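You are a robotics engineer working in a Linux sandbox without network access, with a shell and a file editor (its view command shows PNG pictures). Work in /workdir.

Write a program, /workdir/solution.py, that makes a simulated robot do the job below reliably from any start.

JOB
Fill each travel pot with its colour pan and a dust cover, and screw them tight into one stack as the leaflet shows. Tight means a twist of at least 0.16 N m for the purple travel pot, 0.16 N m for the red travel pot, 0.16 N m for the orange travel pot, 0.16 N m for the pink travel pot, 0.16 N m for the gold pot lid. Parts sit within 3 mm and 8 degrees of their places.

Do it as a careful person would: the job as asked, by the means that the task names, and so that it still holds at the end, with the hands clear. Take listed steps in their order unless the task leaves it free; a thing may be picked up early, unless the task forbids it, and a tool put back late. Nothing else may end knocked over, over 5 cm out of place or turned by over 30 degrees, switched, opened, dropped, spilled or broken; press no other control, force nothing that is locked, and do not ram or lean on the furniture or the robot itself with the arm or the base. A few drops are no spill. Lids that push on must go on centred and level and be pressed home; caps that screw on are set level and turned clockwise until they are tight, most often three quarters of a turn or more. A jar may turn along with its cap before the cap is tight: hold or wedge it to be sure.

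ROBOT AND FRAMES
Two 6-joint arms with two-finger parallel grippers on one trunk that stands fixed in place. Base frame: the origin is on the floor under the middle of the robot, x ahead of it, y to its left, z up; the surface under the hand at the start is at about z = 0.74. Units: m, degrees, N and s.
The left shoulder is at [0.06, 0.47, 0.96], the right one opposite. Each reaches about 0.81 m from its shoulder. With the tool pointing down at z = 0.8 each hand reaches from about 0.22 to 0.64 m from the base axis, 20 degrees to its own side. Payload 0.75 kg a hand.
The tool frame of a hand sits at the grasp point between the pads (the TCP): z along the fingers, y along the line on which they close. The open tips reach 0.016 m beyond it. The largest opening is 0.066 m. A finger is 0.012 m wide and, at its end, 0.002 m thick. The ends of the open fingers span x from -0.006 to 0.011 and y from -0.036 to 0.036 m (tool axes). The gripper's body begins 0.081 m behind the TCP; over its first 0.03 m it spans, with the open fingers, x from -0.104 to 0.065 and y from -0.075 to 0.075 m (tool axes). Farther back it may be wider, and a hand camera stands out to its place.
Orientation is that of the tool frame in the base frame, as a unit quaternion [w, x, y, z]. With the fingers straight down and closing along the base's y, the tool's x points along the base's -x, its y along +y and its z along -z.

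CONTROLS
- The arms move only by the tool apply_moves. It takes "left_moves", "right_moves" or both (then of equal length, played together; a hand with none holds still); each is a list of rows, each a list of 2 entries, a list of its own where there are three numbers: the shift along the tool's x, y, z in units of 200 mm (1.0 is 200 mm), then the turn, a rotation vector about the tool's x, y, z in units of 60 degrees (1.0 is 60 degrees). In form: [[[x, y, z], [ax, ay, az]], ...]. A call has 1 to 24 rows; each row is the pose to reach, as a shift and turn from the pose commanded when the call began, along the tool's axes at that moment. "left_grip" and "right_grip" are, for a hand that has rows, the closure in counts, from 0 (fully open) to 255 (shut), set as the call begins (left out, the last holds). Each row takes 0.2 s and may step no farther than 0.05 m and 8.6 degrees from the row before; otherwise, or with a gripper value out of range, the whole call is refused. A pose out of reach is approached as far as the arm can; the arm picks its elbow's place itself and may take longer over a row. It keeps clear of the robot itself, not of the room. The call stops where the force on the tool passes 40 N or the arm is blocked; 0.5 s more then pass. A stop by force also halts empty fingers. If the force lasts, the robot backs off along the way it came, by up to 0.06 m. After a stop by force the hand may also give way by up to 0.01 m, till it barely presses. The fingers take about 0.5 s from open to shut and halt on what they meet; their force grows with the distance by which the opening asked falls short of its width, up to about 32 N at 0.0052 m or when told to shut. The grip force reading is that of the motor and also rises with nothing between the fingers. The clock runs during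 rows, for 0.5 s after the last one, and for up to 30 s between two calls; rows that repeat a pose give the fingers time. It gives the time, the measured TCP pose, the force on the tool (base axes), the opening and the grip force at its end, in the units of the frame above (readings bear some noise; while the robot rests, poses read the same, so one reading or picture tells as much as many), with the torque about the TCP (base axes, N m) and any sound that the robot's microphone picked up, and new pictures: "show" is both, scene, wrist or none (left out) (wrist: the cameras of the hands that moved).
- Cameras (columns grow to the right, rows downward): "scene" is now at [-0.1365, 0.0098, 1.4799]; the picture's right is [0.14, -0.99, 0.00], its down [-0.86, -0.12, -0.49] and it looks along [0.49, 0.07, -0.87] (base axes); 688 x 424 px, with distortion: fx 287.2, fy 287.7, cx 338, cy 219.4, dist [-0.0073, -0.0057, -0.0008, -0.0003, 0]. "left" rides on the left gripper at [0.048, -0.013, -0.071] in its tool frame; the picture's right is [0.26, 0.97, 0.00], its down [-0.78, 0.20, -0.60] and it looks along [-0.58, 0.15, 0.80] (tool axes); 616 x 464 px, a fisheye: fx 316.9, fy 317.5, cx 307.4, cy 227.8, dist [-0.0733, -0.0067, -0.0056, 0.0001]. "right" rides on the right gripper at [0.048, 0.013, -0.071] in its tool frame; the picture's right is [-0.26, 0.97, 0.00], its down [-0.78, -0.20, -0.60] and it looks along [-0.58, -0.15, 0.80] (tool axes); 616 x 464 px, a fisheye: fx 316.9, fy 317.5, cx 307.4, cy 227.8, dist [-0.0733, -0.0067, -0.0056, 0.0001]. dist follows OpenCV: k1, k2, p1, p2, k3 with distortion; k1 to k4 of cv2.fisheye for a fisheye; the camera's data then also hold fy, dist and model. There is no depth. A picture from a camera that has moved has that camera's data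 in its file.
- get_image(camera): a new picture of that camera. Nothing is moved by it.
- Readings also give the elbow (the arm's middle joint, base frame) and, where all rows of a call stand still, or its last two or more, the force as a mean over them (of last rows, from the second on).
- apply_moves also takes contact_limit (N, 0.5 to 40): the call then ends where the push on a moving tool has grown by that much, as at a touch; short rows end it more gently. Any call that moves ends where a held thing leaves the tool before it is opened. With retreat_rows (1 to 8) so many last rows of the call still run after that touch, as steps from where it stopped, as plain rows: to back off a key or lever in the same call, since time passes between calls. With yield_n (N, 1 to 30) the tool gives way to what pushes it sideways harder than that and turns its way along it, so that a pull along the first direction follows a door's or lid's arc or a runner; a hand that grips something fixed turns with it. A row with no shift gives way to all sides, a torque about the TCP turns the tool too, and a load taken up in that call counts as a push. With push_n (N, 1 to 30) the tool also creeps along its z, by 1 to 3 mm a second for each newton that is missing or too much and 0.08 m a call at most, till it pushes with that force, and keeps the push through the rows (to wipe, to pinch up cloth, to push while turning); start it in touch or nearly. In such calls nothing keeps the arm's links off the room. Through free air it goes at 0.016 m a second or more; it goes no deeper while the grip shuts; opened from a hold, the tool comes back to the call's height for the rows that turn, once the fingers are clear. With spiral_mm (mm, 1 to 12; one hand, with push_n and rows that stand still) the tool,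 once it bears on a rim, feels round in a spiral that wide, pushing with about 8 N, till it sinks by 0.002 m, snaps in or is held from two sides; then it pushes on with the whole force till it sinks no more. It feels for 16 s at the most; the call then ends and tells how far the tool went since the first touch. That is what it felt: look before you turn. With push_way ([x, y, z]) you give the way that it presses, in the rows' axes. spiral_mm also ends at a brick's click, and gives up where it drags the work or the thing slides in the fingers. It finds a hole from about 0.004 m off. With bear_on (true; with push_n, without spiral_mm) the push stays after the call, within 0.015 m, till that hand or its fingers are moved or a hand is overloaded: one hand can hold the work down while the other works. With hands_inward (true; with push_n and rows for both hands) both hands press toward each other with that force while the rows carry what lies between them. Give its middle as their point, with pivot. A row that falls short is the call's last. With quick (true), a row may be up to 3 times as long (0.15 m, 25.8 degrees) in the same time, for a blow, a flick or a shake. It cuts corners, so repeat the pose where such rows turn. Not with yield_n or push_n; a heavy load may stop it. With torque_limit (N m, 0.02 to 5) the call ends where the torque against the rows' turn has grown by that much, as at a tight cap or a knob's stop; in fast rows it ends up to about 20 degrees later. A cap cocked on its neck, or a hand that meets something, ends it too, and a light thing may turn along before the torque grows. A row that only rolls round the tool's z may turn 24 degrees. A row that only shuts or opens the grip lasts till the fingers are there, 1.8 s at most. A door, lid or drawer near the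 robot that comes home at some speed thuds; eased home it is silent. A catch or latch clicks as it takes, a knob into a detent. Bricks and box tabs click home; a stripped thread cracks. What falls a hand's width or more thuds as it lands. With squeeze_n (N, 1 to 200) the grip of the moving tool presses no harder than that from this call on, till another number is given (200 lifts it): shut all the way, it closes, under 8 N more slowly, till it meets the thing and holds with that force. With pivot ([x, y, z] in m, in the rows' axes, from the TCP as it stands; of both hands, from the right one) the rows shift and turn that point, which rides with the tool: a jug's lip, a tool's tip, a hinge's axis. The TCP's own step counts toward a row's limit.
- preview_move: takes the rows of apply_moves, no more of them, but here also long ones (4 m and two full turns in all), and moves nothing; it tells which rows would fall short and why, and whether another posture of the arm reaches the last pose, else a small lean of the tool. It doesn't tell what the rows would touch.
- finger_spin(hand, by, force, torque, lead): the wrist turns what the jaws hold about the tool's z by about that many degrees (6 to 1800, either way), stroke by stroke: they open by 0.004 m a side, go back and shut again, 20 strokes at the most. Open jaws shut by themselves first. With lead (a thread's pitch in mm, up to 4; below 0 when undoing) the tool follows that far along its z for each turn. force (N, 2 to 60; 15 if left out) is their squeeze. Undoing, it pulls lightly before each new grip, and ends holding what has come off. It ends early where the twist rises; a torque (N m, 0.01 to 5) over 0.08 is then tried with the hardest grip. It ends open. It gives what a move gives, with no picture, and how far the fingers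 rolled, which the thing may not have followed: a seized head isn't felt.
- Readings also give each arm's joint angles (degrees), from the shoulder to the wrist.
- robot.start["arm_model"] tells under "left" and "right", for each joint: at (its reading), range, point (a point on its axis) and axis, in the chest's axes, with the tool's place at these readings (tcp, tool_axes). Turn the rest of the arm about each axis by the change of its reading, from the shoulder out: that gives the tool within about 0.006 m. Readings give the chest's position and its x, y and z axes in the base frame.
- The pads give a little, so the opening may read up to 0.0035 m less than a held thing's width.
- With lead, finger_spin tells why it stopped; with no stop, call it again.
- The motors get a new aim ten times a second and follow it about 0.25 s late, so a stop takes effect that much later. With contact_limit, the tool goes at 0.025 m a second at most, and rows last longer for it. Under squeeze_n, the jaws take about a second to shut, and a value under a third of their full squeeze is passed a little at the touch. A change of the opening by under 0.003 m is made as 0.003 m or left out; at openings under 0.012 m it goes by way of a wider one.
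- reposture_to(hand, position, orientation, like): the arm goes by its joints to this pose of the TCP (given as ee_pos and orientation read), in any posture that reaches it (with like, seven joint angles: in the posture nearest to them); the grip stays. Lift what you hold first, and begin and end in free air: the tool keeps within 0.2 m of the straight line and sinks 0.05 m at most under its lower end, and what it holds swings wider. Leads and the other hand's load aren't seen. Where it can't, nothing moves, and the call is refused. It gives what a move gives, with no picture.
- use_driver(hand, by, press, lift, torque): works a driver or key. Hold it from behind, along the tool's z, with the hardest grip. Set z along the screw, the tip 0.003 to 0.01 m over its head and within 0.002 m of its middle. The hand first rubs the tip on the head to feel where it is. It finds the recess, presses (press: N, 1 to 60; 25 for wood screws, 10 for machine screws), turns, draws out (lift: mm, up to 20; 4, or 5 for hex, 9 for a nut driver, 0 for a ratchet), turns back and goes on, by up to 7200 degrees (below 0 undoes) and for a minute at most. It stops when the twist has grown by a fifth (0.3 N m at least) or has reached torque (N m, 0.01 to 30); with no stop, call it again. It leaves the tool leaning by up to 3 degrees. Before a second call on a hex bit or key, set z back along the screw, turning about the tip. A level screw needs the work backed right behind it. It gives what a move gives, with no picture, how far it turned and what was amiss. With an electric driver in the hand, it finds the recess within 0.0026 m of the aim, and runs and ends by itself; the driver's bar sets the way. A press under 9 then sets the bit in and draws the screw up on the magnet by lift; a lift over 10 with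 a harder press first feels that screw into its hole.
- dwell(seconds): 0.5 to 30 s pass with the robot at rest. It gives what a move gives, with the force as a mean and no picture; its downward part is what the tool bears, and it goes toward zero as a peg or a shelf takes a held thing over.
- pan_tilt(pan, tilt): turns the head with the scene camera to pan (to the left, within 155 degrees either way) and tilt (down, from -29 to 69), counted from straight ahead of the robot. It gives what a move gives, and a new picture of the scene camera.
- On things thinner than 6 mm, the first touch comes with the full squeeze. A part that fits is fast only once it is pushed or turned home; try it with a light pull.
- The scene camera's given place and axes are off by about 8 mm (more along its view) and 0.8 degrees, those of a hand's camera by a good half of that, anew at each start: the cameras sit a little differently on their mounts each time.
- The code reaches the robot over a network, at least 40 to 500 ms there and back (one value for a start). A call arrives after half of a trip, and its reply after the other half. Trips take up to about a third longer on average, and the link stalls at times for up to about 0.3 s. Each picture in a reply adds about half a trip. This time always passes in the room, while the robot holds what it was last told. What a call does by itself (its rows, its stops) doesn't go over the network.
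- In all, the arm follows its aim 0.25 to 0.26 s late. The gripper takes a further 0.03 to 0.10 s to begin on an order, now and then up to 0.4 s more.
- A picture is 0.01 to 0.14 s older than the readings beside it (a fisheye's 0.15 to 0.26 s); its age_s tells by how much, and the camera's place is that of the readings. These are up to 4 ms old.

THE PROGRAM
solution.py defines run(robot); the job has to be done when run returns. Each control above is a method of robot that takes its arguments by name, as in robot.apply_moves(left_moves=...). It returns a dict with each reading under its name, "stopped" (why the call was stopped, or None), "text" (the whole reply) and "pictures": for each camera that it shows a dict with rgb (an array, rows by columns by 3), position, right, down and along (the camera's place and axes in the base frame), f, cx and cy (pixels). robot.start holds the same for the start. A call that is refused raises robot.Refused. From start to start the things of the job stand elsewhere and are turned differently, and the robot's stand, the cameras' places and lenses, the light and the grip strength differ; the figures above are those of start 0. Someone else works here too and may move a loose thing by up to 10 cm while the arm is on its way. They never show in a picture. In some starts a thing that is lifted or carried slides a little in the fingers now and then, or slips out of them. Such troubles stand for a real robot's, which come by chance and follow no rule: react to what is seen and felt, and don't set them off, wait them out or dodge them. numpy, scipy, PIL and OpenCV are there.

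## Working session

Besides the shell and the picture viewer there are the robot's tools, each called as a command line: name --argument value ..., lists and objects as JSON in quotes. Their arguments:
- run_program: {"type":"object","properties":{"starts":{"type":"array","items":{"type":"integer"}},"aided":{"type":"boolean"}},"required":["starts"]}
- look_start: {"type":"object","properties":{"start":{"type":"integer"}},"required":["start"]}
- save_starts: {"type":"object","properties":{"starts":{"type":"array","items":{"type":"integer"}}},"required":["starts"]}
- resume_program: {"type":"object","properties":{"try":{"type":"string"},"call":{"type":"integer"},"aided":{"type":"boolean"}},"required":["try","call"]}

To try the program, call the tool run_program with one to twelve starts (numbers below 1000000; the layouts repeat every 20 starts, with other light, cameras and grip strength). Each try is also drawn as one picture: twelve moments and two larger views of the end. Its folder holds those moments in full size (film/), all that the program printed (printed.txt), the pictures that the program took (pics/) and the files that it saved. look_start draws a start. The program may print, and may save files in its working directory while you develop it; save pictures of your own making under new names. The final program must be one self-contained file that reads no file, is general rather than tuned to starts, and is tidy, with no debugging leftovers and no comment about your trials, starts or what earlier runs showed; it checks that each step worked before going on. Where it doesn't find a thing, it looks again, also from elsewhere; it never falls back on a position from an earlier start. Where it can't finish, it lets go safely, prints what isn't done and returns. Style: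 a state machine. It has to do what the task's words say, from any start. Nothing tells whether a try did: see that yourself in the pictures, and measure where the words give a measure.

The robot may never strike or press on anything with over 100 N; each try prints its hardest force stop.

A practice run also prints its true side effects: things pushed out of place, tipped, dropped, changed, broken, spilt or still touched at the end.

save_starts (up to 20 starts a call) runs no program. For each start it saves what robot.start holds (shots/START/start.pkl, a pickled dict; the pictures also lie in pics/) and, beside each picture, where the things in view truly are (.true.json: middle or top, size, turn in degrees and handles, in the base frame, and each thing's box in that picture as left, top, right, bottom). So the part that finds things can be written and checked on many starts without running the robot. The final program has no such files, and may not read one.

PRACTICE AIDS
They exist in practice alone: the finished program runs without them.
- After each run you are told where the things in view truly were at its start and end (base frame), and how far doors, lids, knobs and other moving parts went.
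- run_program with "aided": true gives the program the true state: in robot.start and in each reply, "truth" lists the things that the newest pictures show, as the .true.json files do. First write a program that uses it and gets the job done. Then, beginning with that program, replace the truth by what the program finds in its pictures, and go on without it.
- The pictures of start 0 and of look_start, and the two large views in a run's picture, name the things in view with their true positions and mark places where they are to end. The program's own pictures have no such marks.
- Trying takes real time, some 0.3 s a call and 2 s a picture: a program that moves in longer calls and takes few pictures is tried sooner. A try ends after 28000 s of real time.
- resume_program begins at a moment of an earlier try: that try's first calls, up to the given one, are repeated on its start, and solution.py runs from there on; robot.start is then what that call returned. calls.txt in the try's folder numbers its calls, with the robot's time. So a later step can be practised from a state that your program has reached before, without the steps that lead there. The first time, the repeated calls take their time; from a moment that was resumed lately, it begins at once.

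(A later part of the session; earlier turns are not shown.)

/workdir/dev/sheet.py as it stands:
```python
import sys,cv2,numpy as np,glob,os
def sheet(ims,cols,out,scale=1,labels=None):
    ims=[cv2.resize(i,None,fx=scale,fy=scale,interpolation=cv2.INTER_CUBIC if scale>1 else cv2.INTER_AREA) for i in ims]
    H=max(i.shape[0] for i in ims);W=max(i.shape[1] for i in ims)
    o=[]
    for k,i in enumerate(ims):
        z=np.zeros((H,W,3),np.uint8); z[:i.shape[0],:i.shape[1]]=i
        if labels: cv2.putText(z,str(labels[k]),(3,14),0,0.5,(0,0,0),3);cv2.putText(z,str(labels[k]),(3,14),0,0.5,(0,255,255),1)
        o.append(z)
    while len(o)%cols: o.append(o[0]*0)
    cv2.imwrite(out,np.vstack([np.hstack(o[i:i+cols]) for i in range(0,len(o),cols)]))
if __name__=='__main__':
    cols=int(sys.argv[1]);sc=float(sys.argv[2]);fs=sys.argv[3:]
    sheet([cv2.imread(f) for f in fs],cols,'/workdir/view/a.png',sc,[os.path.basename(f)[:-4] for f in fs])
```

```bash
cd /workdir; sed -n 1,290p src/d_job.py
```

```text
BASE = "black pot"
STEPS = [name for colour in ("purple", "red", "orange", "pink") for name in (colour + " pot", colour + " pan", "cover")] + ["lid"]
SHAPES = [POT, PAN, COVER] * 4 + [LID]
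PITCH, THREAD = 25.25 * MM, 4.0 * MM
SEATS = {PAN: 10.5 * MM, COVER: 21.0 * MM}
STROKE = 150.0
SWINGS = np.arange(-STROKE, STROKE + 1, 15)
PATIENCE = 50
# Aims for a landing on the neck, outward and sideways; the soft arm drifts outward where it bears on something.
LANDINGS = MM * np.array([[-0.6, 0, 0], [-0.6, 0.7, 0], [-0.6, -0.7, 0]])
# Stances of the left hand; the right one takes their mirror images.
PARK = np.array([0.25, 0.4, 1.02, 0, 0])
LOOKOUTS = np.array([[0.33, 0.22, 0.95, 43, 0], [0.45, 0.24, 0.95, 30, 0], [0.57, 0.2, 0.94, 25, 15], [0.47, 0.02, 0.93, -20, 22],
                     [0.34, 0.03, 0.91, 100, 0]])
MORE_LOOKOUTS = np.array([[0.42, 0.33, 0.93, 140, 0], [0.4, 0.1, 0.91, -70, 0], [0.28, 0.1, 0.91, 30, 0], [0.5, 0.35, 0.94, -30, 0]])


def mirrored(hand, stance):
    return stance * [1, hand.side, 1, hand.side, 1]


def pots_on(steps):
    """How many pots are screwed on after so many steps; the lid counts as one."""
    return (steps + 2) // 3


def final_tilts(shape):
    """The tilts of the grip by which a part may go onto the stack."""
    return TILTS[:3] if shape in SEATS else TILTS[:1]


class Job:
    """The state machine. Each state does one step, checks it and returns the next state."""

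    def __init__(self, robot):
        self.robot = robot
        self.hands = [Hand(robot, "left"), Hand(robot, "right")]
        self.parked = dict.fromkeys(self.hands, False)
        self.bench = self.site = self.builder = self.holder = self.holder_way = self.stack = self.top = None
        self.done = self.troubles = self.landings = 0
        self.caught, self.states = False, [0] * (len(STEPS) + 1)

    def run(self):
        state = self.survey
        while state and self.states[self.done] < PATIENCE + 5:
            self.states[self.done] += 1
            try:
                if self.states[self.done] == PATIENCE:
                    raise Trouble("too many tries")
                state = state()
            except (Trouble, self.robot.Refused, ValueError, cv2.error) as trouble:
                print("Trouble after %d of %d steps: %s" % (self.done, len(STEPS), trouble))
                self.troubles += 1
                state = self.recover
        print("Not done: " + ", ".join(STEPS[self.done:]) if self.done < len(STEPS) else "The stack is filled and tight.")

    # Moves

    def park(self, hand):
        if not self.parked[hand]:
            if self.bench and hand.stance()[4] < 60:
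                hand.go(*self.bench.route(hand, mirrored(hand, PARK), self.bench.parts), speed=0.25)
            else:
                hand.swing_to(mirrored(hand, PARK))
            self.parked[hand] = True

    def travel(self, hand, goal, **options):
        self.park(self.hands[hand is self.hands[0]])
        self.parked[hand] = False
        way = self.bench.route(hand, goal, self.bench.others(hand.load and hand.load.part)) if self.bench else [goal]
        hand.go(*way, speed=0.15 if hand.load else 0.25, **options)

    def close(self, hand, width):
        hand.grip(0)
        if not hand.holds(width):
            raise Trouble("no proper hold")

    def take(self, hand, part, foot, swing, tilt):
        """Comes down on a part and grips it."""
        stance = gripping(hand, part.shape, foot, swing, tilt)
        for _ in range(3):
            hand.go(stance, width=part.shape.opening)
            hand.settle(stance, 0.0008, 0.001, 3)
            self.close(hand, part.shape.width)
            if abs(hand.stance()[2] - stance[2]) < 0.0025:
                break
        hand.load = Load(hand, part, foot)
        hand.load.foot[1] = 0

    def let_go(self, hand, gap=0.016, rise=HOVER):
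        hand.grip(hand.width + gap)
        hand.load = None
        hand.go(hand.drawn_in(hand.stance() + rise * RISE))

    def pick(self, hand, part, stance):
        self.travel(hand, stance + HOVER * RISE, width=OPEN, picture=True)
        foot = self.find_part(View(hand), part).place
        part.place = np.r_[foot[:2], TABLE]
        self.take(hand, part, (foot + part.place) / 2, *stance[3:])
        hand.go(hand.stance() + 0.025 * RISE)

    def put(self, hand, spot, swing):
        load = hand.load
        tilt = np.clip(load.tilt(), -15, 45)
        self.travel(hand, hand.bringing(load.foot, spot, swing, tilt) + 0.025 * RISE, picture=True)
        seen = self.find_load(View(hand))
        stance = hand.bringing(load.foot, spot + 0.004 * UP * (not seen), swing, load.tilt())
        if not hand.can_take(stance):
            stance = hand.bringing(load.foot, spot + load.part.shape.radius * np.sin(abs(load.tilt() - tilt) * DEG) * UP, swing, tilt)
        hand.go(stance)
        if hand.stance()[2] > stance[2] + 0.001:
            hand.go(stance - 0.0005 * RISE, free=False)
        load.part.place = spot
        self.let_go(hand)

    def carry(self, part, plan):
        if not plan:
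            raise Trouble("no way to move the " + part.name)
        hand, stance, spot, swing = plan
        self.pick(hand, part, stance)
        self.put(hand, spot, swing)

    def stage(self, part, later):
        """Brings a part to where the builder can take it for the stack, or else nearer to there."""
        bench, builder = self.bench, self.builder
        spots, costs = bench.free_spots(part, self.site)
        strain = builder.strain(gripping(builder, part.shape, spots, 0, final_tilts(part.shape)[-1] / 2))
        costs += np.minimum(strain, 3 + 10 * apart(spots, builder.shoulder)) + 100 * (apart(spots, part.place) < 0.02)
        others = bench.others(part) + later

        def further(spot):
            cost = bench.best_grasp([builder], part.shape, spot, others, final_tilts(part.shape))[0]
            return cost if cost < 3 else 5 + bench.best_grasp([builder], part.shape, spot, others)[0]

        self.carry(part, bench.plan_move(self.hands, part, spots, costs, further))

    def look_at_stack(self, swings):
        """Takes the builder to where it sees the top of the stack beside what it holds."""
        hand = self.builder
        tip = hand.load.foot[2] if hand.load else 0.022
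        stances = hand.bringing(np.array([0.03, 0, tip + 0.022]), self.stack.place + self.stack.height * UP, swings, 0)
        room = self.bench.room(hand, stances, OPEN, self.bench.others(self.stack, hand.load and hand.load.part))
        costs = abs(swings - hand.stance()[3]) / 90 + 100 * ~hand.reaches(stances) + 100 * np.maximum(0.015 - room, 0)
        self.travel(hand, hand.drawn_in(stances[costs.argmin()]), picture=True, **({} if hand.load else {"width": OPEN}))
        return View(hand), swings[costs.argmin()]

    def come_over_mouth(self, swings, shift=(0, 0, 0)):
        """Brings the load level over the stack's mouth. Gives that stance."""
        hand, load = self.builder, self.builder.load
        view, swing = self.look_at_stack(swings)
        if not self.find_load(view) or abs(load.tilt()) > final_tilts(load.part.shape)[-1] + 10:
            raise Trouble("the %s has slid in the fingers" % load.part.name)
        view.hide(load)
        if not self.find_top(view, pots_on(self.done)):
            raise Trouble("the stack is not where it was")
        aim = self.top + rot(hand.bearing(self.top) * UP) @ shift + (POT.height + 0.003) * UP
        stance = hand.bringing(load.foot, aim, swing, load.tilt())
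        hand.go(stance + 0.012 * RISE, stance, speed=0.1)
        hand.settle(stance, 0.0007, 0.0015)
        return stance

    def withdraw(self):
        """The holder lets go and leaves along the way it came."""
        holder, way = self.holder, self.holder_way
        holder.grip(OPEN)
        holder.go(*way[min(np.linalg.norm(way - holder.stance(), axis=1).argmin() + 1, len(way) - 1):])
        self.holder_way = None

    def nudge(self):
        """Moves a part that may lie askew on the stack to the middle, from two sides."""
        hand = self.builder
        for swing in (0, 90):
            stance = np.r_[self.stack.place + (self.stack.shape.height + 0.018) * UP, swing, 0]
            self.travel(hand, stance + HOVER * RISE, width=OPEN)
            hand.go(stance)
            hand.settle(stance, 0.001, 0.001, 3)
            hand.grip(SHAPES[self.done].width + 0.001)
            self.let_go(hand, OPEN)

    def retake(self, foot, swing):
        """Grips the part of this step where it lies on the stack."""
        hand, part = self.builder, Part(STEPS[self.done], SHAPES[self.done], self.stack.place)
        self.travel(hand, gripping(hand, part.shape, foot, swing, 0) + 0.035 * RISE)
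        self.take(hand, part, foot, swing, 0)

    def lower_stack(self, loose=0.0):
        hand = self.builder
        stance = hand.bringing(hand.load.foot, self.top + (PITCH + loose) * UP, hand.stance()[3], hand.load.tilt())
        if hand.stance()[2] > stance[2] + 0.005:
            hand.go(stance, free=False)

    def straighten(self):
        """Grips the pot or lid on the neck afresh, if it may lie askew in the fingers. Tells whether it sits level."""
        hand, load = self.builder, self.builder.load
        if load.part.shape is POT and not load.tilt() and abs(load.foot[0]) < 0.002:
            return True
        hand.press(0)
        hand.grip(OPEN)
        self.take(hand, load.part, self.top + (PITCH + THREAD) * UP, hand.stance()[3], 0)
        hand.grip(0, picture=True)
        return self.find_load(View(hand)) and abs(hand.load.tilt()) < 4.5

    def on_neck(self, hand):
        """Whether the hand holds a pot or the lid that it has set on the stack."""
        part = hand.load and hand.load.part
        return part and hand.holds(part.shape.width) and part not in self.bench.parts and part.shape not in SEATS

    def note_thread(self, caught):
        pots = pots_on(self.done + caught)
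        self.caught, self.stack.shape = caught, pot(below=pots * PITCH / MM) if pots else BALM
        self.stack.height = self.stack.shape.height

    def free(self, hand):
        """Puts down what a hand still holds and takes it up into free air."""
        load = hand.load
        if load and hand.width > load.part.shape.width - 0.005 and load.part in self.bench.parts:
            hand.go(hand.drawn_in(hand.stance() + 0.02 * RISE), free=False)
            hand.swing_to(hand.stance())
            self.put(hand, *self.bench.rest_for(hand, self.site))
            return
        if load:
            self.bench.parts = self.bench.others(load.part)
        self.let_go(hand, 0.008 if hand.width < 0.04 else 0.016, 0.035)
        hand.swing_to(hand.stance())

    # Looks

    def find_part(self, view, part):
        fit = view.locate(part.shape, part.place, 0.008, 0.0012)
        if not fit or fit.support < (0.48 if part.shape is LID else 0.55):
            raise Trouble("the %s is not where it was" % part.name)
        if part is not self.stack and view.name_of(part.shape, fit.place, margin=8) not in (part.name, ""):
            raise Trouble("another part lies in the place of the " + part.name)
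        return fit

    def find_load(self, view):
        """Measures how the load lies in the fingers; a pitch has to earn its place by a clearly better fit."""
        hand, fits = view.hand, []
        load, (position, turn) = hand.load, hand.pose()
        if load.part.shape is not COVER:
            view.mask[:] = 1
        for pitch in (0, 7, -7, 14, -14, 22, -22):
            axis = turn @ rot([0, pitch * DEG, 0]) @ load.axis
            span = 0.008 if pitch else 0.004
            foot = view.search(load.part.shape, position + turn @ load.foot, lattice(span, turn[:, 0], span, turn[:, 2]), axis)
            fit = view.fit(load.part.shape, foot, axis, (0.0015,) * 3, 0.03)
            if fit and fit.support > 0.55:
                fits.append((fit.support - abs(pitch) / 80, fit))
        view.mask_fingers()
        if fits:
            fit = max(fits, key=lambda option: option[0])[1]
            load.foot, load.axis = turn.T @ (fit.place - position), turn.T @ fit.axis
            return fit

    def find_top(self, view, pots, loose=0.0):
        """Finds the top pot of the stack, or its lid, if it stands level at the height it should."""
        foot = self.stack.place + (pots * PITCH + loose / 2) * UP
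        fit = view.locate(LID if pots == pots_on(len(STEPS)) else SHOULDER, foot, 0.012, 0.003)
        if fit and fit.support > 0.5 and abs(fit.place[2] - foot[2]) < 0.007 + loose / 2:
            self.top, self.stack.place = np.r_[fit.place[:2], (fit.place[2] + foot[2]) / 2], np.r_[fit.place[:2], TABLE]
            return fit

    def find_filling(self, view):
        """Finds the pan or cover of this step, if it lies flat in the top pot."""
        shape = SHAPES[self.done]
        view.keep_within(self.top + circle(0.0185, POT.height, 40))
        seat = self.top + SEATS[shape] * UP
        fit = view.locate(shape, seat, 0.002, 0.003)
        if (fit and fit.support > 0.6 and abs(fit.place[2] - seat[2]) < 0.005
                and view.name_of(shape, fit.place, shade=0.68) == STEPS[self.done]):
            return fit

    def find_stray(self, view):
        """Finds the pan or cover of this step, if it lies flat on the top pot's rim."""
        shape, rim = SHAPES[self.done], self.stack.place + self.stack.shape.height * UP
        fit = view.locate(shape, rim, 0.024, 0.003)
        if (fit and fit.support > 0.75 and apart(fit.place, rim) > 0.003 and abs(fit.place[2] - rim[2]) < 0.004
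                and view.name_of(shape, fit.place) == STEPS[self.done]):
            return fit

    def find_stack(self, views):
        """Finds a stack that has been moved, with or without the pot of this step."""
        stack, shifts = self.stack, lattice(0.12, np.eye(3)[0], 0.12, np.eye(3)[1], 0.002)
        for caught in (True, False) if SHAPES[self.done] is POT else (False,):
            self.note_thread(caught)
            name = ([BASE] + STEPS[::3])[pots_on(self.done + caught)]
            fits = [view.locate(stack.shape, view.search(stack.shape, stack.place, shifts), 0.003, 0.003) for view in views]
            fits = [fit for fit in fits if fit and fit.support > 0.6 and abs(fit.place[2] - TABLE) < 0.006
```

```bash
cd /workdir; sed -n 290,566p src/d_job.py
```

```text
            fits = [fit for fit in fits if fit and fit.support > 0.6 and abs(fit.place[2] - TABLE) < 0.006
                    and fit.view.name_of(stack.shape, fit.place) == name]
            if fits:
                stack.place = np.r_[max(group(fits, 0.008), key=len)[0].place[:2], TABLE]
                return True
        return False

    def tour(self, lookouts):
        """Pictures from the lookouts, which are turned a little otherwise after each trouble."""
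        views = []
        for hand in self.hands:
            for stance in mirrored(hand, lookouts - [0, 0, 0, 25 * abs(np.sin(self.troubles)), 0]):
                stance[2] = max(stance[2], TABLE + self.stack.height + 0.05 if self.stack else 0)
                self.travel(hand, hand.drawn_in(stance), width=OPEN, picture=True)
                views.append(View(hand))
        return views

    def take_stock(self, groups):
        """The parts still needed, by the best groups of sightings, and the names of those not seen."""
        parts, wanted = [], STEPS[self.done + self.caught:] + [BASE] * (not self.stack)
        for members in sorted(groups, key=lambda members: -sum(fit.support - 0.5 for fit in members)):
            place = np.r_[np.median([fit.place[:2] for fit in members], axis=0), TABLE]
            if members[0].name in wanted and all(apart(place, part.place) > 0.03 for part in parts):
                wanted.remove(members[0].name)
                parts.append(Part(members[0].name, members[0].shape, place))
        return parts, wanted

    # States

    def survey(self):
        """Finds all parts, and from them how the arms and cameras truly stand."""
        views = [] if self.troubles else [View(hand) for hand in self.hands]
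        for hand in self.hands:
            self.park(hand)
        for lookouts in (LOOKOUTS, MORE_LOOKOUTS):
            views += self.tour(lookouts)
            for hand in self.hands:
                fit_mount(hand, [view for view in views if view.hand is hand])
            rough = [fit for view in views for fit in view.detect((POT, BALM, PAN), 0.012)]
            calibrate(self.hands, group(rough, 0.15), (100, 50, 25, 12, 6, 3, 3))
            for _ in range(2):
                calibrate(self.hands, group([fit for view in views for fit in view.detect(height_spread=0.003)], 0.008), (6, 3, 3, 3))
            parts, missing = self.take_stock(group([fit for view in views for fit in view.detect()], 0.008))
            if not missing:
                self.bench = Bench(views, parts)
                return self.choose_site
        raise Trouble("not found: " + ", ".join(missing))

    def choose_site(self):
        """Chooses where the stack is built, which hand builds it and which one holds it."""
        bench, base = self.bench, self.bench.named(BASE)[0]
        spots, options = np.vstack([bench.spots, base.place]), []
        crowd = sum(0.3 * np.clip((0.125 - apart(spots, part.place)) / 0.05, 0, 1)
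                    + (apart(spots, part.place) < (0.068 if part.name == STEPS[self.done] else 0.095)) for part in bench.others(base))
        for builder, holder in (self.hands, self.hands[::-1]):
            far = sum(not builder.reaches(gripping(builder, part.shape, part.place, 0, 0) + HOVER * RISE) for part in bench.parts)
            out, across = apart(spots, builder.shoulder), apart(spots, holder.shoulder)
            costs = crowd + 0.8 * far + 0.5 * (apart(spots, base.place) > 0) + 4 * out + 2 * abs(across - 0.6)
            usable = (out < 0.55) & (across > 0.49) & (across < 0.73) & (spots[:, 0] > 0.3)
            options += [(costs[k], spots[k], builder, holder) for k in np.flatnonzero(usable)]
        for _, spot, builder, holder in sorted(options, key=lambda option: option[0]):
            sweep = gripping(builder, POT, spot + PITCH * UP, SWINGS, 0)
            if bench.room(builder, sweep, OPEN, []).min() > 0.02 and all(
                    bench.hold_height(holder, spot + shift, []) < TABLE + 0.09 for shift in circle(0.012, 0, 4)):
                self.site, self.builder, self.holder = spot, builder, holder
                return self.clear_site
        raise Trouble("no place to build the stack")

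    def clear_site(self):
        """Moves off the parts that the growing stack would bar, and brings the balm pot to the site."""
        bench, base = self.bench, self.bench.named(BASE)[0]
        for part in bench.others(base):
            turn = max(step for step, name in enumerate(STEPS) if name == part.name)
            later = [Part(BASE, POT, self.site, POT.height + PITCH * pots_on(turn))]
            distance, around = apart(part.place, self.site), bench.others(part, base) + later
            if distance < 0.064 or (distance < 0.2 and bench.best_grasp(self.hands, part.shape, part.place, around)[0] > 3.5):
                self.stage(part, later)
                return self.clear_site
        if apart(base.place, self.site) < 0.01:
            self.stack = base
            return self.fetch
        plan = bench.plan_move(self.hands, base, self.site[None], np.zeros(1))
        if plan:
            self.carry(base, plan)
        else:
            self.stage(base, [])
        return self.clear_site

    def fetch(self):
        """The builder takes the next part; one that is too far for a steep grip is brought nearer first."""
        if self.done == len(STEPS):
            return self.finish
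        if self.caught:
            return self.review
        parts = self.bench.named(STEPS[self.done])
        if not parts:
            return self.search
        shape, tilts = SHAPES[self.done], final_tilts(SHAPES[self.done])
        options = [(*self.bench.best_grasp([self.builder], shape, part.place, self.bench.others(part), tilts), part) for part in parts]
        cost, stance, part = min(options, key=lambda option: option[0] + 5 * apart(option[2].place, self.site))
        if cost > 3.5:
            self.stage(min(parts, key=lambda part: apart(part.place, self.builder.shoulder)), [])
            return self.fetch
        self.pick(self.builder, part, stance)
        return self.fill if shape in SEATS else self.set_on

    def fill(self):
        """Lowers a cover to its seat, or a pan as far as the fingers can follow, and lets it go."""
        hand = self.builder
        stance = self.come_over_mouth(SWINGS)
        self.bench.parts.remove(hand.load.part)
        if SHAPES[self.done] is PAN:
            stance[2] = self.top[2] + POT.height + 0.018
        else:
            stance[2] -= POT.height - SEATS[COVER]
        hand.go(stance)
        self.let_go(hand, 0.009, 0.023)
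        return self.inspect

    def set_on(self):
        """Sets a pot or the lid on the neck and presses it down. It must neither stay up on the rim nor sit cocked."""
        hand, shift = self.builder, LANDINGS[self.landings % len(LANDINGS)]
        seated = self.come_over_mouth(np.array([STROKE]), shift) - (0.003 + POT.height - PITCH - THREAD) * RISE
        self.bench.parts.remove(hand.load.part)
        self.landings += 1
        hand.go(seated, free=False)
        hand.press(0.007)
        return self.run_down if hand.stance()[2] < seated[2] + 0.0016 and self.straighten() else self.try_thread

    def run_down(self):
        """Starts the thread under a push, so that the stack does not turn along. The part has to sink."""
        hand = self.builder
        hand.press(0.007)
        height = hand.stance()[2]
        hand.roll(2 * STROKE)
        hand.press(0)
        self.note_thread(height - hand.stance()[2] > 0.0007)
        return self.hold if self.caught else self.try_thread

    def try_thread(self):
        """Lifts the pot or lid on the neck, and looks whether the stack comes along or stays behind."""
        hand = self.builder
        hand.go(hand.stance() + 0.012 * RISE, free=False)
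        hand.swing_to(hand.stance())
        self.stack.height = pots_on(self.done + 1) * PITCH + POT.height
        view, _ = self.look_at_stack(np.clip(hand.stance()[3:4], -STROKE, STROKE))
        view.hide(hand.load)
        self.note_thread(not self.find_top(view, pots_on(self.done)))
        if self.caught:
            self.lower_stack(THREAD)
            self.straighten()
            return self.hold
        self.bench.parts.append(hand.load.part)
        return self.set_on

    def hold(self):
        """The other hand takes hold of the pot below the joint; a low stack is lifted for that."""
        hand, holder = self.builder, self.holder
        seam = self.top[2] + PITCH
        height = self.bench.hold_height(holder, hand.load.place(), self.bench.others(self.stack), seam - 0.016)
        if height == np.inf:
            raise Trouble("no room to hold the stack")
        self.parked[holder], way = False, holder.way_out(holding(holder, hand.load.place(), height))
        holder.swing_to(way[-1])
        if height + 0.016 - seam > 0.002:
            hand.go(hand.stance() + (height + 0.016 - seam) * RISE, free=False)
        self.holder_way = way = holder.way_out(holding(holder, hand.load.place(), hand.load.place()[2] - 0.018))
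        holder.go(*way[-2::-1], width=OPEN)
        holder.settle(way[0], 0.0012, 0.0025, 3)
        self.close(holder, POT.width)
        return self.tighten

    def tighten(self):
        """Turns stroke by stroke until the wrist, which gives a degree for each 0.12 N m, stays far enough behind."""
        hand, strained = self.builder, 0
        for _ in range(4):
            hand.grip(OPEN)
            hand.roll(hand.stance()[3] - STROKE)
            self.close(hand, hand.load.part.shape.width)
            lag = 0
            while hand.stance()[3] > -STROKE:
                step = 20 if lag < 1.3 else 5
                lag = hand.roll(step)
                strained += step * (lag > 2.3)
                if lag > 3.3 or strained > 40:
                    hand.roll(-lag)
                    return self.set_down
            hand.roll(-max(lag, 0.5))
        raise Trouble("the joint does not get tight")

    def set_down(self):
        self.withdraw()
        self.lower_stack()
        self.let_go(self.builder, rise=0.035)
        return self.inspect

    def inspect(self):
        """Looks whether the part of this step is in its place."""
        shape, pots = SHAPES[self.done], pots_on(self.done + 1)
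        self.stack.height = pots * PITCH + (LID if shape is LID else POT).height
        view, _ = self.look_at_stack(SWINGS)
        if not self.find_top(view, pots) or (shape in SEATS and not self.find_filling(view)):
            raise Trouble("the %s is not in its place" % STEPS[self.done])
        self.done, self.caught, self.landings = self.done + 1, False, 0
        return self.fetch

    def recover(self):
        """Frees the hands and goes on from what is then seen, unless this step has taken too many tries."""
        patient = self.states[self.done] < PATIENCE and self.done < len(STEPS)
        if self.holder_way is not None:
            self.builder.grip(0)
            self.withdraw()
        if self.builder and self.on_neck(self.builder):
            self.lower_stack(THREAD)
            if patient:
                return self.try_thread
        for hand in self.hands:
            if not self.parked[hand] and hand.stance()[4] < 60:
                self.free(hand)
        if not patient:
            return self.finish
        return self.review if self.stack else self.search if self.bench else self.survey

    def review(self):
        """Looks whether the part of this step has got onto the stack, and takes it up if it is not yet in its place."""
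        hand, shape, pots = self.builder, SHAPES[self.done], pots_on(self.done + 1)
        self.stack.height = pots * PITCH + (LID if shape is LID else POT).height + 0.005
        view, swing = self.look_at_stack(SWINGS)
        neck = self.stack.place
        if shape not in SEATS and self.find_top(view, pots, THREAD):
            foot = self.top + THREAD / 2 * UP * (not self.caught)
            self.stack.place, self.top = neck, neck + pots_on(self.done) * PITCH * UP
            self.retake(foot, STROKE)
            return self.try_thread
        if self.find_top(view, pots_on(self.done)):
            self.note_thread(False)
        else:
            self.top = None
        if shape in SEATS and self.top is not None and self.find_filling(view):
            self.done += 1
        elif shape in SEATS and (stray := self.find_stray(View(hand))):
            self.retake(stray.place, swing)
            self.bench.parts.append(hand.load.part)
            hand.go(hand.stance() + 0.02 * RISE)
            return self.fill
        return self.search

    def search(self):
        """Finds the parts that are left anew, and the stack if it has been moved."""
        fits, before, lost = [], self.bench.others(self.stack), self.stack and self.top is None
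        for lookouts in (LOOKOUTS, MORE_LOOKOUTS):
            views = self.tour(lookouts)
            lost = lost and not self.find_stack(views)
            fits += [fit for view in views for fit in self.bench.sightings(view, self.stack)]
            parts, missing = self.take_stock(group(fits, 0.008))
            if not missing and not lost:
                break
        needed = STEPS[self.done] if self.stack else BASE
        unseen = [old for old in before if old.name in missing and old.name != needed]
        parts += [old for old in unseen if all(apart(old.place, new.place) > 0.03 for new in parts)]
        self.bench.parts = parts + [self.stack] * bool(self.stack)
        if needed in missing and self.stack and not lost:
            self.nudge()
        if needed in missing or lost:
            raise Trouble("the %s is not found" % ("stack" if lost else needed))
        if not self.stack:
            return self.choose_site
        self.stack.height = self.stack.shape.height
        return self.fetch if apart(self.stack.place, self.site) < 0.02 else self.choose_site

    def finish(self):
        for hand in self.hands:
            self.park(hand)


def run(robot):
    Job(robot).run()
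```

```bash
cd /workdir; cat dev/pp.py; python3 dev/pp.py 035_start407 0.6 94 100 105 110 128 134 139 143 161; ls runs/035_start407/pics | head -100 | tr '\n' ' '
```

```text
import sys,cv2,glob
sys.path.insert(0,'dev')
from sheet import sheet
fs=[f for k in sys.argv[3:] for f in sorted(glob.glob(f'runs/{sys.argv[1]}/pics/{int(k):03d}_*.png'))]
sc=float(sys.argv[2])
sheet([cv2.resize(cv2.imread(f),(int(616*sc),int(464*sc)),interpolation=cv2.INTER_AREA) for f in fs],int(1850/(616*sc)),'view/a.png',1,[f.split('/')[-1] for f in fs])
000_left.json 000_left.png 000_right.json 000_right.png 000_scene.json 000_scene.png 003_left.json 003_left.png 005_left.json 005_left.png 006_left.json 006_left.png 007_left.json 007_left.png 010_left.json 010_left.png 013_right.json 013_right.png 015_right.json 015_right.png 016_right.json 016_right.png 017_right.json 017_right.png 020_right.json 020_right.png 022_right.json 022_right.png 033_left.json 033_left.png 034_left.json 034_left.png 036_left.json 036_left.png 037_left.json 037_left.png 040_left.json 040_left.png 043_right.json 043_right.png 045_right.json 045_right.png 046_right.json 046_right.png 047_right.json 047_right.png 050_right.json 050_right.png 052_right.json 052_right.png 060_right.json 060_right.png 066_right.json 066_right.png 073_right.json 073_right.png 080_left.json 080_left.png 088_left.json 088_left.png 094_right.json 094_right.png 100_right.json 100_right.png 105_right.json 105_right.png 110_right.json 110_right.png 112_left.json 112_left.png 114_left.json 114_left.png 115_left.json 115_left.png 116_left.json 116_left.png 119_left.json 119_left.png 121_right.json 121_right.png 122_right.json 122_right.png 123_right.json 123_right.png 125_right.json 125_right.png 127_right.json 127_right.png 128_right.json 128_right.png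 134_right.json 134_right.png 139_right.json 139_right.png 143_right.json 143_right.png 146_left.json 146_left.png 147_left.json 147_left.png 
```

View /workdir/view/a.png

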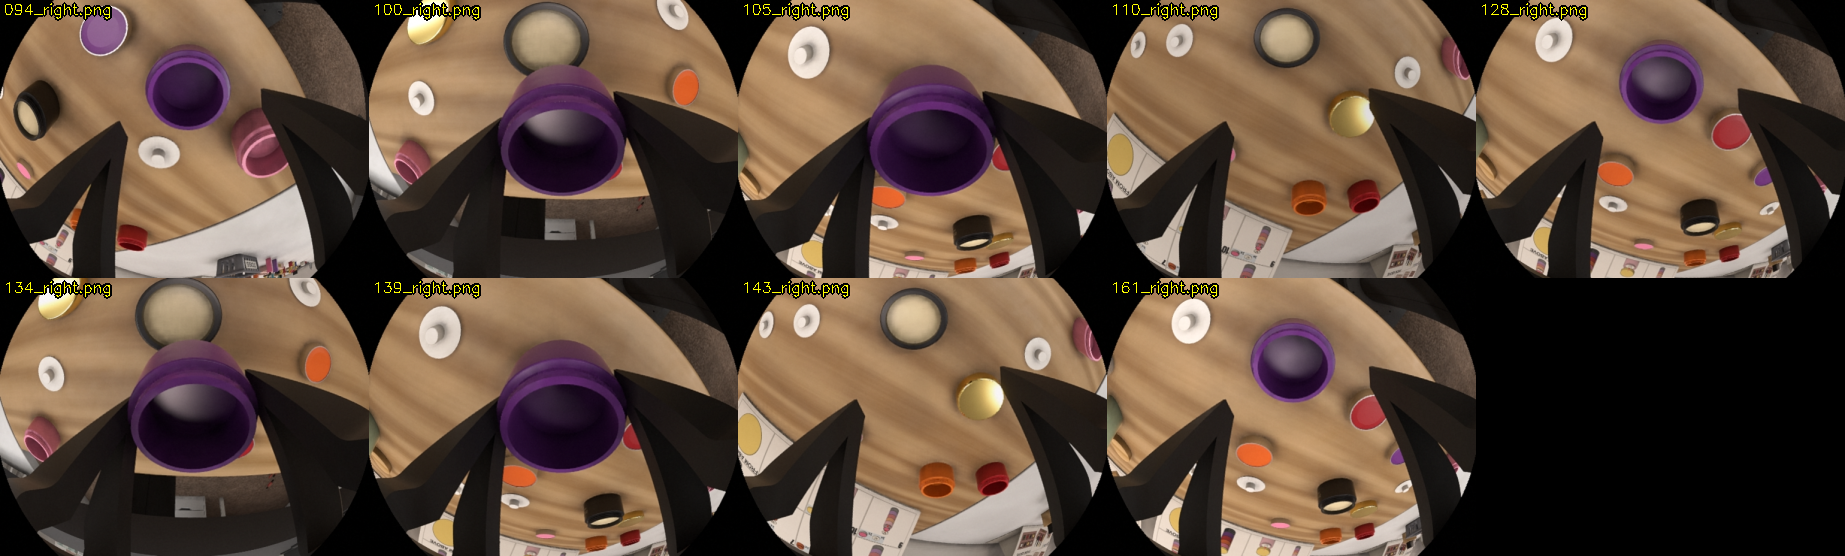

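```bash
cd /workdir; cat mk.sh; cat dev/hook.py; cat dev/t4.py; cat dev/rl.py
```

```text
#!/bin/sh
cd /workdir; cat src/a_*.py src/b_*.py src/c_*.py src/d_*.py "$@" > solution.py; python3 -c "import ast;ast.parse(open('solution.py').read())"; wc -l solution.py


# ---- development hooks
import pickle as _pk, time as _t, traceback as _tb, functools as _ft
np.set_printoptions(precision=2,suppress=True,linewidth=220)
_T0=_t.time(); _LOG=[]; _J=[None]; _OUT=open('trace.txt','w'); _ST=['']
def _p(*a): print(*a,file=_OUT,flush=True)
def _short(n):
    if 'dust' in n: return 'cover'
    if 'gold' in n: return 'lid'
    if 'travel' in n or 'balm' in n or 'colour pan' in n: return n.split()[0]+' '+n.split()[-1]
_vi=View.__init__
def _view(self,hand):
    _vi(self,hand)
    if _LOG and _LOG[-1]['reply'] is hand.reply and _LOG[-1]['hand']==hand.name: return
    pic=dict(hand.reply['pictures'][hand.name]); j=_J[0]
    pic['rgb']=cv2.imencode('.png',pic['rgb'])[1]
    L=hand.load
    _LOG.append(dict(reply=hand.reply,hand=hand.name,q=hand.q.copy(),width=hand.width,pic=pic,truth=hand.reply.get('truth'),tag=_ST[0] if hand.reply is not hand.robot.start else 'start',error=hand.error.copy(),
        load=L and (L.part.name,L.foot.copy(),L.axis.copy()),done=j and j.done,stack=j and j.stack and j.stack.place.copy(),parts=j and j.bench and [(p.name,p.place.copy()) for p in j.bench.parts]))
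    s=''
    if j and j.stack is not None and hand.reply.get('truth'):
        T=[t for t in hand.reply['truth'] if _short(t['name']) and apart(np.array(t['centre']),j.stack.place)<0.03]
        s=' | '.join(f"{_short(t['name'])} {np.round(np.array(t['centre'])*1000).astype(int)} t{t['tilt']} y{t['yaw']:.0f}" for t in sorted(T,key=lambda t:t['centre'][2])[-3:])
    _p(f'   view {len(_LOG)-1} {hand.name}',s)
View.__init__=_view
_hr=Hand.read; _N=[0]
def _read(self,reply):
    _hr(self,reply)
    if hasattr(self,'aim'):
        _N[0]+=1
        ex=[l for l in reply['text'].split('\n') if l and not l.startswith(('left_','right_','clock','chest','head','taken','left joints','right joints'))]
        _p(f"  #{_N[0]} {reply['clock']} {self.name[0]} st {self.stance()*[1000,1000,1000,1,1]} w {self.width*1000:.1f} F {reply[self.name+'_wrist_force']} M {reply[self.name+'_moment']}",ex or '',reply['stopped'] or '')
Hand.read=_read
_hg=Hand.go
def _go(self,*st,**k):
    _hg(self,*st,**k); _p('     miss',(self.stance()-st[-1])*[1000,1000,1000,1,1],'lag',(self.aim-self.q-self.band(self.q)[0])/DEG)
Hand.go=_go
def _wrap(name):
    f=getattr(Job,name)
    @_ft.wraps(f)
    def g(self,*a,**k):
        _J[0]=self; old=_ST[0]; _ST[0]=name
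        d=' '.join(getattr(x,'name','') for x in a if hasattr(x,'name') and x.name)
        if name not in _QUIET: _p(name.upper(),self.done,d,'real %.0f'%(_t.time()-_T0))
        if name=='find_load': L=a[0].hand.load; was=L.foot.copy(),L.axis.copy()
        if name=='find_top': was=self.stack.place+a[1]*PITCH*UP
        if name=='find_part': was=a[1].place.copy()
        if name=='find_stray': was=self.stack.place+self.stack.shape.height*UP
        try: r=f(self,*a,**k)
        finally: _ST[0]=old
        if isinstance(r,Fit):
            h=r.view.hand; p,R=h.pose()
            if name=='find_load': _p('   held: support %.2f'%r.support,'foot',1000*h.load.foot,'d',1000*(h.load.foot-was[0]),'axis',h.load.axis[:2]/DEG,'was',was[1][:2]/DEG)
            elif name=='find_filling': _p('   filling: support %.2f'%r.support,1000*(r.place-self.top))
            else: _p('   %s: support %.2f'%(name,r.support),1000*r.place,'moved',1000*(r.place-was))
        elif name in _QUIET: _p('NOTE',name,'failed')
        if name=='search': _p('NOTE',[(p.name,(p.place[:2]*1000).astype(int).tolist()) for p in self.bench.parts])
        if name=='choose_site': _p('site',self.site,self.builder.name)
        return r
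    setattr(Job,name,g)
_QUIET=('find_load','find_top','find_part','find_filling','find_stray')
for _n in [n for n in vars(Job) if n[0]!='_' and n not in 'run park travel close let_go take lower_stack on_neck note_thread carry look_at_stack come_over_mouth tour take_stock withdraw'.split()]: _wrap(_n)
_hroll=Hand.roll
def _roll(self,a,*b,**k):
    r=_hroll(self,a,*b,**k); _p('     roll %.0f lag %.2f'%(a,r)); return r
Hand.roll=_roll
_ti=Trouble.__init__
def _tr(self,*a): _ti(self,*a); _tb.extract_stack()[-2][2] not in('solve','joints') and _p('TROUBLE',*a)
Trouble.__init__=_tr
_run=run
def run(robot):
    t=_t.time()
    try: _run(robot)
    except BaseException as e:
        _p(_tb.format_exc()); print('ERR',repr(e),_tb.extract_tb(e.__traceback__)[-1][1:3])
    print('done',_J[0].done,'calls',_N[0],'views',len(_LOG),'real %.0f'%(_t.time()-t))
    for v in _LOG: del v['reply']
    _pk.dump(dict(log=_LOG,start={k:v for k,v in robot.start.items() if k!='pictures'}),open('log.pkl','wb'))
exec(open('dev/evl.py').read().split("import os\nRUNS")[0])
exec(open('dev/sel.py').read().split("\n",2)[2])
from collections import Counter
C=Counter(); bad=[]; ims=[];names=[]
def note(kind,ok,v,at,f=None):
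    C[kind,bool(ok)]+=1
    if not ok: bad.append(v.id+kind); ims.append(tile(v,[f],at,214,0.045)); names.append(f'{v.id} {kind} {f and round(f.support,2)}')
for r in [r for p in sys.argv[1].split(',') for r in runs(p) if r!='028_start202']:
    D=pickle.load(open(f'runs/{r}/log.pkl','rb'))['log']; tags=[(v['tag'],v['done']) for v in D]+[('',99)]; del D
    for v in select([r],lambda k,v:v['tag'] in('inspect','pick','fill','set_on')):
        L=v.log; j=Job.__new__(Job); j.done=L['done']; v.hand.error=L['error'].copy(); nxt=tags[v.k+1]
        if L['stack'] is not None: j.stack=Part(BASE,POT,L['stack'].copy())
        if v.tag=='inspect':
            if nxt[1]==L['done']: continue
            sh,pots=SHAPES[j.done],pots_on(j.done+1); at=j.stack.place+(pots*PITCH+0.02)*UP
            f=j.find_top(v,pots); note('top',f,v,at,f or v.locate(LID if sh is LID else SHOULDER,at-0.02*UP,0.012,0.003))
            if f and sh in SEATS: f=j.find_filling(v); note(STEPS[j.done][-3:],f,v,at,f or v.locate(sh,j.top+SEATS[sh]*UP,0.002,0.003))
        elif v.tag=='pick':
            if nxt[0] not in('put','fill','set_on'): continue
            p,R=v.hand.pose(v.q); aim=p+R[:,2]*0.008-HOVER*UP
            n,pl=min(L['parts'],key=lambda x:apart(x[1],aim)); sh=shape_of(n)
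            try: f=j.find_part(v,Part(n,sh,pl)) if setattr(j,'stack',None) is None else 0
            except Trouble as t: f=None; n+=str(t)[:3]
            note('pick',f,v,pl,f or v.locate(sh,pl,0.008,0.0012))
        else:
            if nxt[0] not in('inspect',) or not L['load']: continue
            ld=mkload(v); ld.hand=v.hand; f=j.find_load(v); note('load',f,v,ld.place())
            v.hide(ld); pots=pots_on(j.done); at=j.stack.place+(pots*PITCH+0.02)*UP
            f=j.find_top(v,pots); note('top2',f,v,at,f or v.locate(SHOULDER,at-0.02*UP,0.012,0.003))
print({k:(C[k,True],C[k,False]) for k in sorted({k for k,_ in C})}); print(bad[:40])
if ims: sheet(ims[:42],7,os.environ.get('OUT','view/a.png'),1,names[:42])
exec(open('dev/off.py').read()); exec(open(__import__('os').environ.get('SRC','src')+'/d_job.py').read())
import os,zlib
_EX={}
def expose(im,key,D,hand):
    level=float(os.environ.get('LEVEL',0))
    if not level: return im
    if key not in _EX:
        ims=[cv2.imdecode(v['pic']['rgb'],1) for v in D['log'] if v['hand']==hand and v['tag']=='survey'][:5]
        a=np.float32(np.vstack([i[::4,::4].reshape(-1,3) for i in ims])); r,g,b=a.T
        m=(b>0.6*g)&(b<0.88*g)&(r>1.05*g)&(r<1.42*g); m&=g>0.6*np.percentile(g[m],90)
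        rg=np.random.default_rng(zlib.crc32(key.encode()))
        _EX[key]=level*np.array([rg.uniform(1.12,1.32),1,rg.uniform(.68,.82)])/np.median(a[m],0)
    return np.uint8(np.clip(im*_EX[key]+np.random.default_rng(0).normal(0,1.5,im.shape),0,255))
def rload(run,which=None):
    path=glob.glob(f'runs/{run}log.pkl' if run.endswith('/') else f'runs/{run}*/log.pkl')[0]
    D=pickle.load(open(path,'rb')); r=Rb(); r.start=dict(D['start']); r.start['pictures']={v['hand']:v['pic'] for v in D['log'] if v['tag']=='start'}
    H={n:Hand(r,n) for n in('left','right')}; V={}
    last={v['hand']:v['error'] for v in D['log']}
    for n,h in H.items(): h.error=last[n].copy()
    for k,v in enumerate(D['log']):
        if which is not None and not (k in which if not callable(which) else which(k,v)): continue
        h=H[v['hand']]; h.q=v['q']; h.width=v['width']; pic=dict(v['pic']); pic['rgb']=expose(cv2.imdecode(pic['rgb'],1),run+h.name,D,h.name); h.reply=dict(pictures={h.name:pic}); V[k]=View(h); V[k].log=v; V[k].tag=v['tag']; V[k].rgb=pic['rgb']
    return H,V
def overlay(v,fits,sc=1):
    im=cv2.cvtColor(v.rgb,cv2.COLOR_RGB2BGR)
    im=cv2.resize(im,None,fx=sc,fy=sc,interpolation=cv2.INTER_CUBIC)
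    for f in fits:
        if f is None: continue
        T=upright(f.axis)
        P=f.shape.outline(T.T@(v.camera()[0]-f.place),int(30*sc))@T.T+f.place
        px=v.pixels(P); uv=(px+0.5)*sc-0.5
        for u,sh in zip(uv,v.shows(px)): cv2.circle(im,tuple(np.round(u*16).astype(int).tolist()),12,(0,255,0) if sh else (255,100,0),-1,cv2.LINE_AA,4)
        cv2.putText(im,'%s %.2f'%(f.name or '',f.support),tuple((uv.min(0)-[0,4]).astype(int).tolist()),0,0.45,(255,0,0),1,cv2.LINE_AA)
    return im
if __name__=='__main__' and len(sys.argv)>3 and sys.argv[1]=='show':
    ks=list(map(int,sys.argv[3:])); H,V=rload(sys.argv[2],ks)
    sheet([overlay(V[k],V[k].detect()) for k in ks],min(3,len(ks)),'view/a.png',1,[f'{k} {V[k].tag}' for k in ks])
```

```bash
cd /workdir; ./mk.sh dev/hook.py; cat runs/035_start405/calls.txt | tail -n +1 | sed -n 1,110p | cut -c1-200
```

```text
1499 solution.py
1 2.2 s reposture_to
2 4.0 s reposture_to
3 7.0 s apply_moves
4 9.7 s apply_moves
5 12.3 s apply_moves
6 16.5 s apply_moves
7 20.1 s apply_moves
8 23.4 s apply_moves
9 25.7 s reposture_to
10 28.8 s apply_moves
11 31.4 s apply_moves
12 34.0 s apply_moves
13 38.3 s apply_moves
14 42.1 s apply_moves
15 45.4 s apply_moves
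16 65.9 s apply_moves
17 68.1 s apply_moves
18 69.6 s apply_moves
19 71.3 s apply_moves
20 72.8 s apply_moves
21 74.4 s apply_moves
22 76.3 s apply_moves
23 78.6 s apply_moves
24 80.6 s apply_moves
25 81.7 s apply_moves
26 83.8 s apply_moves
27 87.8 s apply_moves
28 90.0 s apply_moves
29 91.5 s apply_moves
30 93.0 s apply_moves
31 95.0 s apply_moves
32 98.7 s apply_moves
33 100.7 s apply_moves
34 102.2 s apply_moves
35 103.3 s apply_moves
36 105.5 s apply_moves
37 108.0 s apply_moves
38 110.2 s apply_moves
39 111.7 s apply_moves
40 113.2 s apply_moves
41 114.8 s apply_moves
42 116.7 s apply_moves
43 120.8 s apply_moves
44 124.7 s apply_moves
45 126.9 s apply_moves
46 128.4 s apply_moves
47 129.9 s apply_moves
48 131.0 s apply_moves
49 132.1 s apply_moves
50 135.8 s apply_moves
51 136.9 s apply_moves
52 140.5 s reposture_to
53 143.0 s apply_moves
54 147.5 s apply_moves
55 149.1 s apply_moves
56 150.2 s apply_moves
57 153.9 s apply_moves
58 155.4 s apply_moves
59 156.5 s apply_moves
60 157.6 s apply_moves
61 158.7 s apply_moves
62 159.8 s apply_moves
63 161.0 s apply_moves
64 162.1 s apply_moves
65 163.2 s apply_moves
66 164.3 s apply_moves
67 165.4 s apply_moves
68 166.5 s apply_moves
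69 167.6 s apply_moves
70 168.6 s apply_moves
71 169.7 s apply_moves
72 170.8 s apply_moves
73 171.9 s apply_moves
74 173.0 s apply_moves
75 174.1 s apply_moves
76 175.4 s apply_moves
77 179.1 s apply_moves
78 180.7 s apply_moves
79 181.8 s apply_moves
80 182.9 s apply_moves
81 183.9 s apply_moves
82 185.0 s apply_moves
83 186.6 s apply_moves
84 188.2 s apply_moves
85 189.8 s apply_moves
86 191.3 s apply_moves
87 192.2 s apply_moves
88 193.3 s apply_moves
89 197.8 s apply_moves
90 198.8 s apply_moves
91 200.8 s apply_moves
92 201.7 s reposture_to
93 205.2 s reposture_to
94 207.5 s apply_moves
95 212.6 s apply_moves
96 215.5 s apply_moves
97 218.1 s apply_moves
98 220.7 s apply_moves
99 225.0 s apply_moves
100 228.6 s apply_moves
101 231.9 s apply_moves
102 236.5 s apply_moves
103 239.4 s apply_moves
104 242.0 s apply_moves
105 244.7 s apply_moves
106 249.0 s apply_moves
107 252.6 s apply_moves
108 255.9 s apply_moves
109 265.6 s apply_moves
110 269.2 s apply_moves
```

run_program --starts '[405,407]' --aided true

```text
start 405: the program ran to its end; ended at 1348 s after 631 calls; force stops 0; side effects: none; picture: runs/036_start405/film.png
truly, at the start (base frame, m): black balm pot middle [0.514, -0.066, 0.756], turned 19.0 degrees; purple colour pan middle [0.609, -0.292, 0.745], turned -166.0 degrees; dust cover middle [0.357, -0.004, 0.745], turned 12.0 degrees; red colour pan middle [0.406, -0.253, 0.745], turned 143.0 degrees; dust cover middle [0.498, -0.287, 0.745], turned 130.0 degrees; orange colour pan middle [0.327, -0.347, 0.745], turned -113.0 degrees; dust cover middle [0.628, -0.136, 0.745], turned 68.0 degrees; pink colour pan middle [0.487, -0.215, 0.745], turned -109.0 degrees; dust cover middle [0.338, -0.098, 0.745], turned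 -47.0 degrees; purple travel pot middle [0.332, 0.064, 0.756], turned -98.0 degrees; red travel pot middle [0.53, 0.096, 0.756], turned -75.0 degrees; orange travel pot middle [0.415, -0.166, 0.756], turned -21.0 degrees; pink travel pot middle [0.573, 0.02, 0.756], turned 2.0 degrees; gold pot lid middle [0.433, 0.062, 0.746], turned 93.0 degrees; micellar water bottle middle [0.378, -0.47, 0.791], turned -90.0 degrees; white bottle cap middle [0.448, -0.47, 0.749], turned -90.0 degrees
truly, at the end (base frame, m): black balm pot middle [0.365, -0.054, 0.756], turned -170.0 degrees; dust cover middle [0.365, -0.054, 0.867], turned 29.0 degrees; pink colour pan middle [0.366, -0.055, 0.856], turned -126.0 degrees; purple travel pot middle [0.365, -0.054, 0.781], turned 13.0 degrees; red travel pot middle [0.365, -0.054, 0.806], turned 29.0 degrees; orange travel pot middle [0.365, -0.054, 0.831], turned 180.0 degrees; pink travel pot middle [0.365, -0.054, 0.857], turned -101.0 degrees; gold pot lid middle [0.365, -0.054, 0.872], turned 41.0 degrees; micellar water bottle middle [0.378, -0.47, 0.791], turned -90.0 degrees; white bottle cap middle [0.448, -0.47, 0.749], turned -90.0 degrees; pink lip cream middle [0.513, 0.505, 0.773], turned -98.0 degrees; cotton pad jar middle [0.528, -0.465, 0.773], turned -90.0 degrees; toss basket middle [0.558, 0.385, 0.768], turned -90.0 degrees; purple lip cream middle [0.513, 0.57, 0.773], turned -88.0 degrees; brown lip cream middle [0.588, 0.505, 0.789], turned -83.0 degrees; bamboo caddy middle [0.478, -0.625, 0.756], turned -90.0 degrees
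Trouble after 6 of 13 steps: stopped in row 2 (right hand): the held thing left the tool; the commanded pose is now the measured one
Trouble after 6 of 13 steps: stopped in row 2 (right hand): the held thing left the tool; the commanded pose is now the measured one
Trouble after 6 of 13 steps: stopped in row 2 (right hand): the held thing left the tool; the commanded pose is now the measured one
The stack is filled and tight.
done 13 calls 631 views 107 real 1946

start 407: the program ran to its end; ended at 875 s after 302 calls; force stops 0; side effects: none; picture: runs/036_start407/film.png
truly, at the start (base frame, m): black balm pot middle [0.56, -0.201, 0.756], turned 18.0 degrees; purple colour pan middle [0.32, -0.055, 0.745], turned 93.0 degrees; dust cover middle [0.43, -0.078, 0.745], turned 81.0 degrees; red colour pan middle [0.304, -0.137, 0.745], turned 69.0 degrees; dust cover middle [0.372, 0.045, 0.745], turned 9.0 degrees; orange colour pan middle [0.401, -0.196, 0.745], turned 131.0 degrees; dust cover middle [0.312, -0.297, 0.745], turned -166.0 degrees; pink colour pan middle [0.567, -0.076, 0.745], turned 133.0 degrees; dust cover middle [0.468, -0.174, 0.745], turned -36.0 degrees; purple travel pot middle [0.416, 0.123, 0.756], turned -9.0 degrees; red travel pot middle [0.539, 0.134, 0.756], turned 8.0 degrees; orange travel pot middle [0.581, 0.06, 0.756], turned -103.0 degrees; pink travel pot middle [0.294, 0.087, 0.756], turned 130.0 degrees; gold pot lid middle [0.45, 0.022, 0.746], turned -82.0 degrees; cotton pad jar middle [0.478, -0.415, 0.773], turned -90.0 degrees; micellar water bottle middle [0.328, -0.42, 0.791], turned -90.0 degrees
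truly, at the end (base frame, m): black balm pot middle [0.44, -0.073, 0.756], turned 35.0 degrees; purple colour pan middle [0.32, -0.055, 0.745], turned 93.0 degrees; dust cover middle [0.323, -0.215, 0.745], turned 79.0 degrees; red colour pan middle [0.304, -0.137, 0.745], turned 69.0 degrees; dust cover middle [0.372, 0.045, 0.745], turned 9.0 degrees; orange colour pan middle [0.401, -0.196, 0.745], turned 131.0 degrees; dust cover middle [0.312, -0.297, 0.745], turned -166.0 degrees; pink colour pan middle [0.567, -0.076, 0.745], turned 133.0 degrees; dust cover middle [0.468, -0.174, 0.745], turned -36.0 degrees; purple travel pot middle [0.312, 0.02, 0.756], turned -15.0 degrees; red travel pot middle [0.539, 0.134, 0.756], turned 8.0 degrees; orange travel pot middle [0.581, 0.06, 0.756], turned -103.0 degrees; pink travel pot middle [0.294, 0.087, 0.756], turned 130.0 degrees; gold pot lid middle [0.45, 0.022, 0.746], turned -82.0 degrees; micellar water bottle middle [0.328, -0.42, 0.791], turned -90.0 degrees; white bottle cap middle [0.398, -0.42, 0.749], turned -90.0 degrees
Trouble after 0 of 13 steps: the purple pot has slid in the fingers
Trouble after 0 of 13 steps: the purple pot has slid in the fingers
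Trouble after 0 of 13 steps: the purple pot has slid in the fingers
Trouble after 0 of 13 steps: the purple pot has slid in the fingers
Trouble after 0 of 13 steps: the purple pot has slid in the fingers
Trouble after 0 of 13 steps: the purple pot has slid in the fingers
Trouble after 0 of 13 steps: the purple pot has slid in the fingers
Trouble after 0 of 13 steps: the purple pot has slid in the fingers
Trouble after 0 of 13 steps: the purple pot has slid in the fingers
Trouble after 0 of 13 steps: too many tries
Not done: purple pot, purple pan, cover, red pot, red pan, cover, orange pot, orange pan, cover, pink pot, pink pan, cover, lid
done 0 calls 302 views 133 real 1027
```

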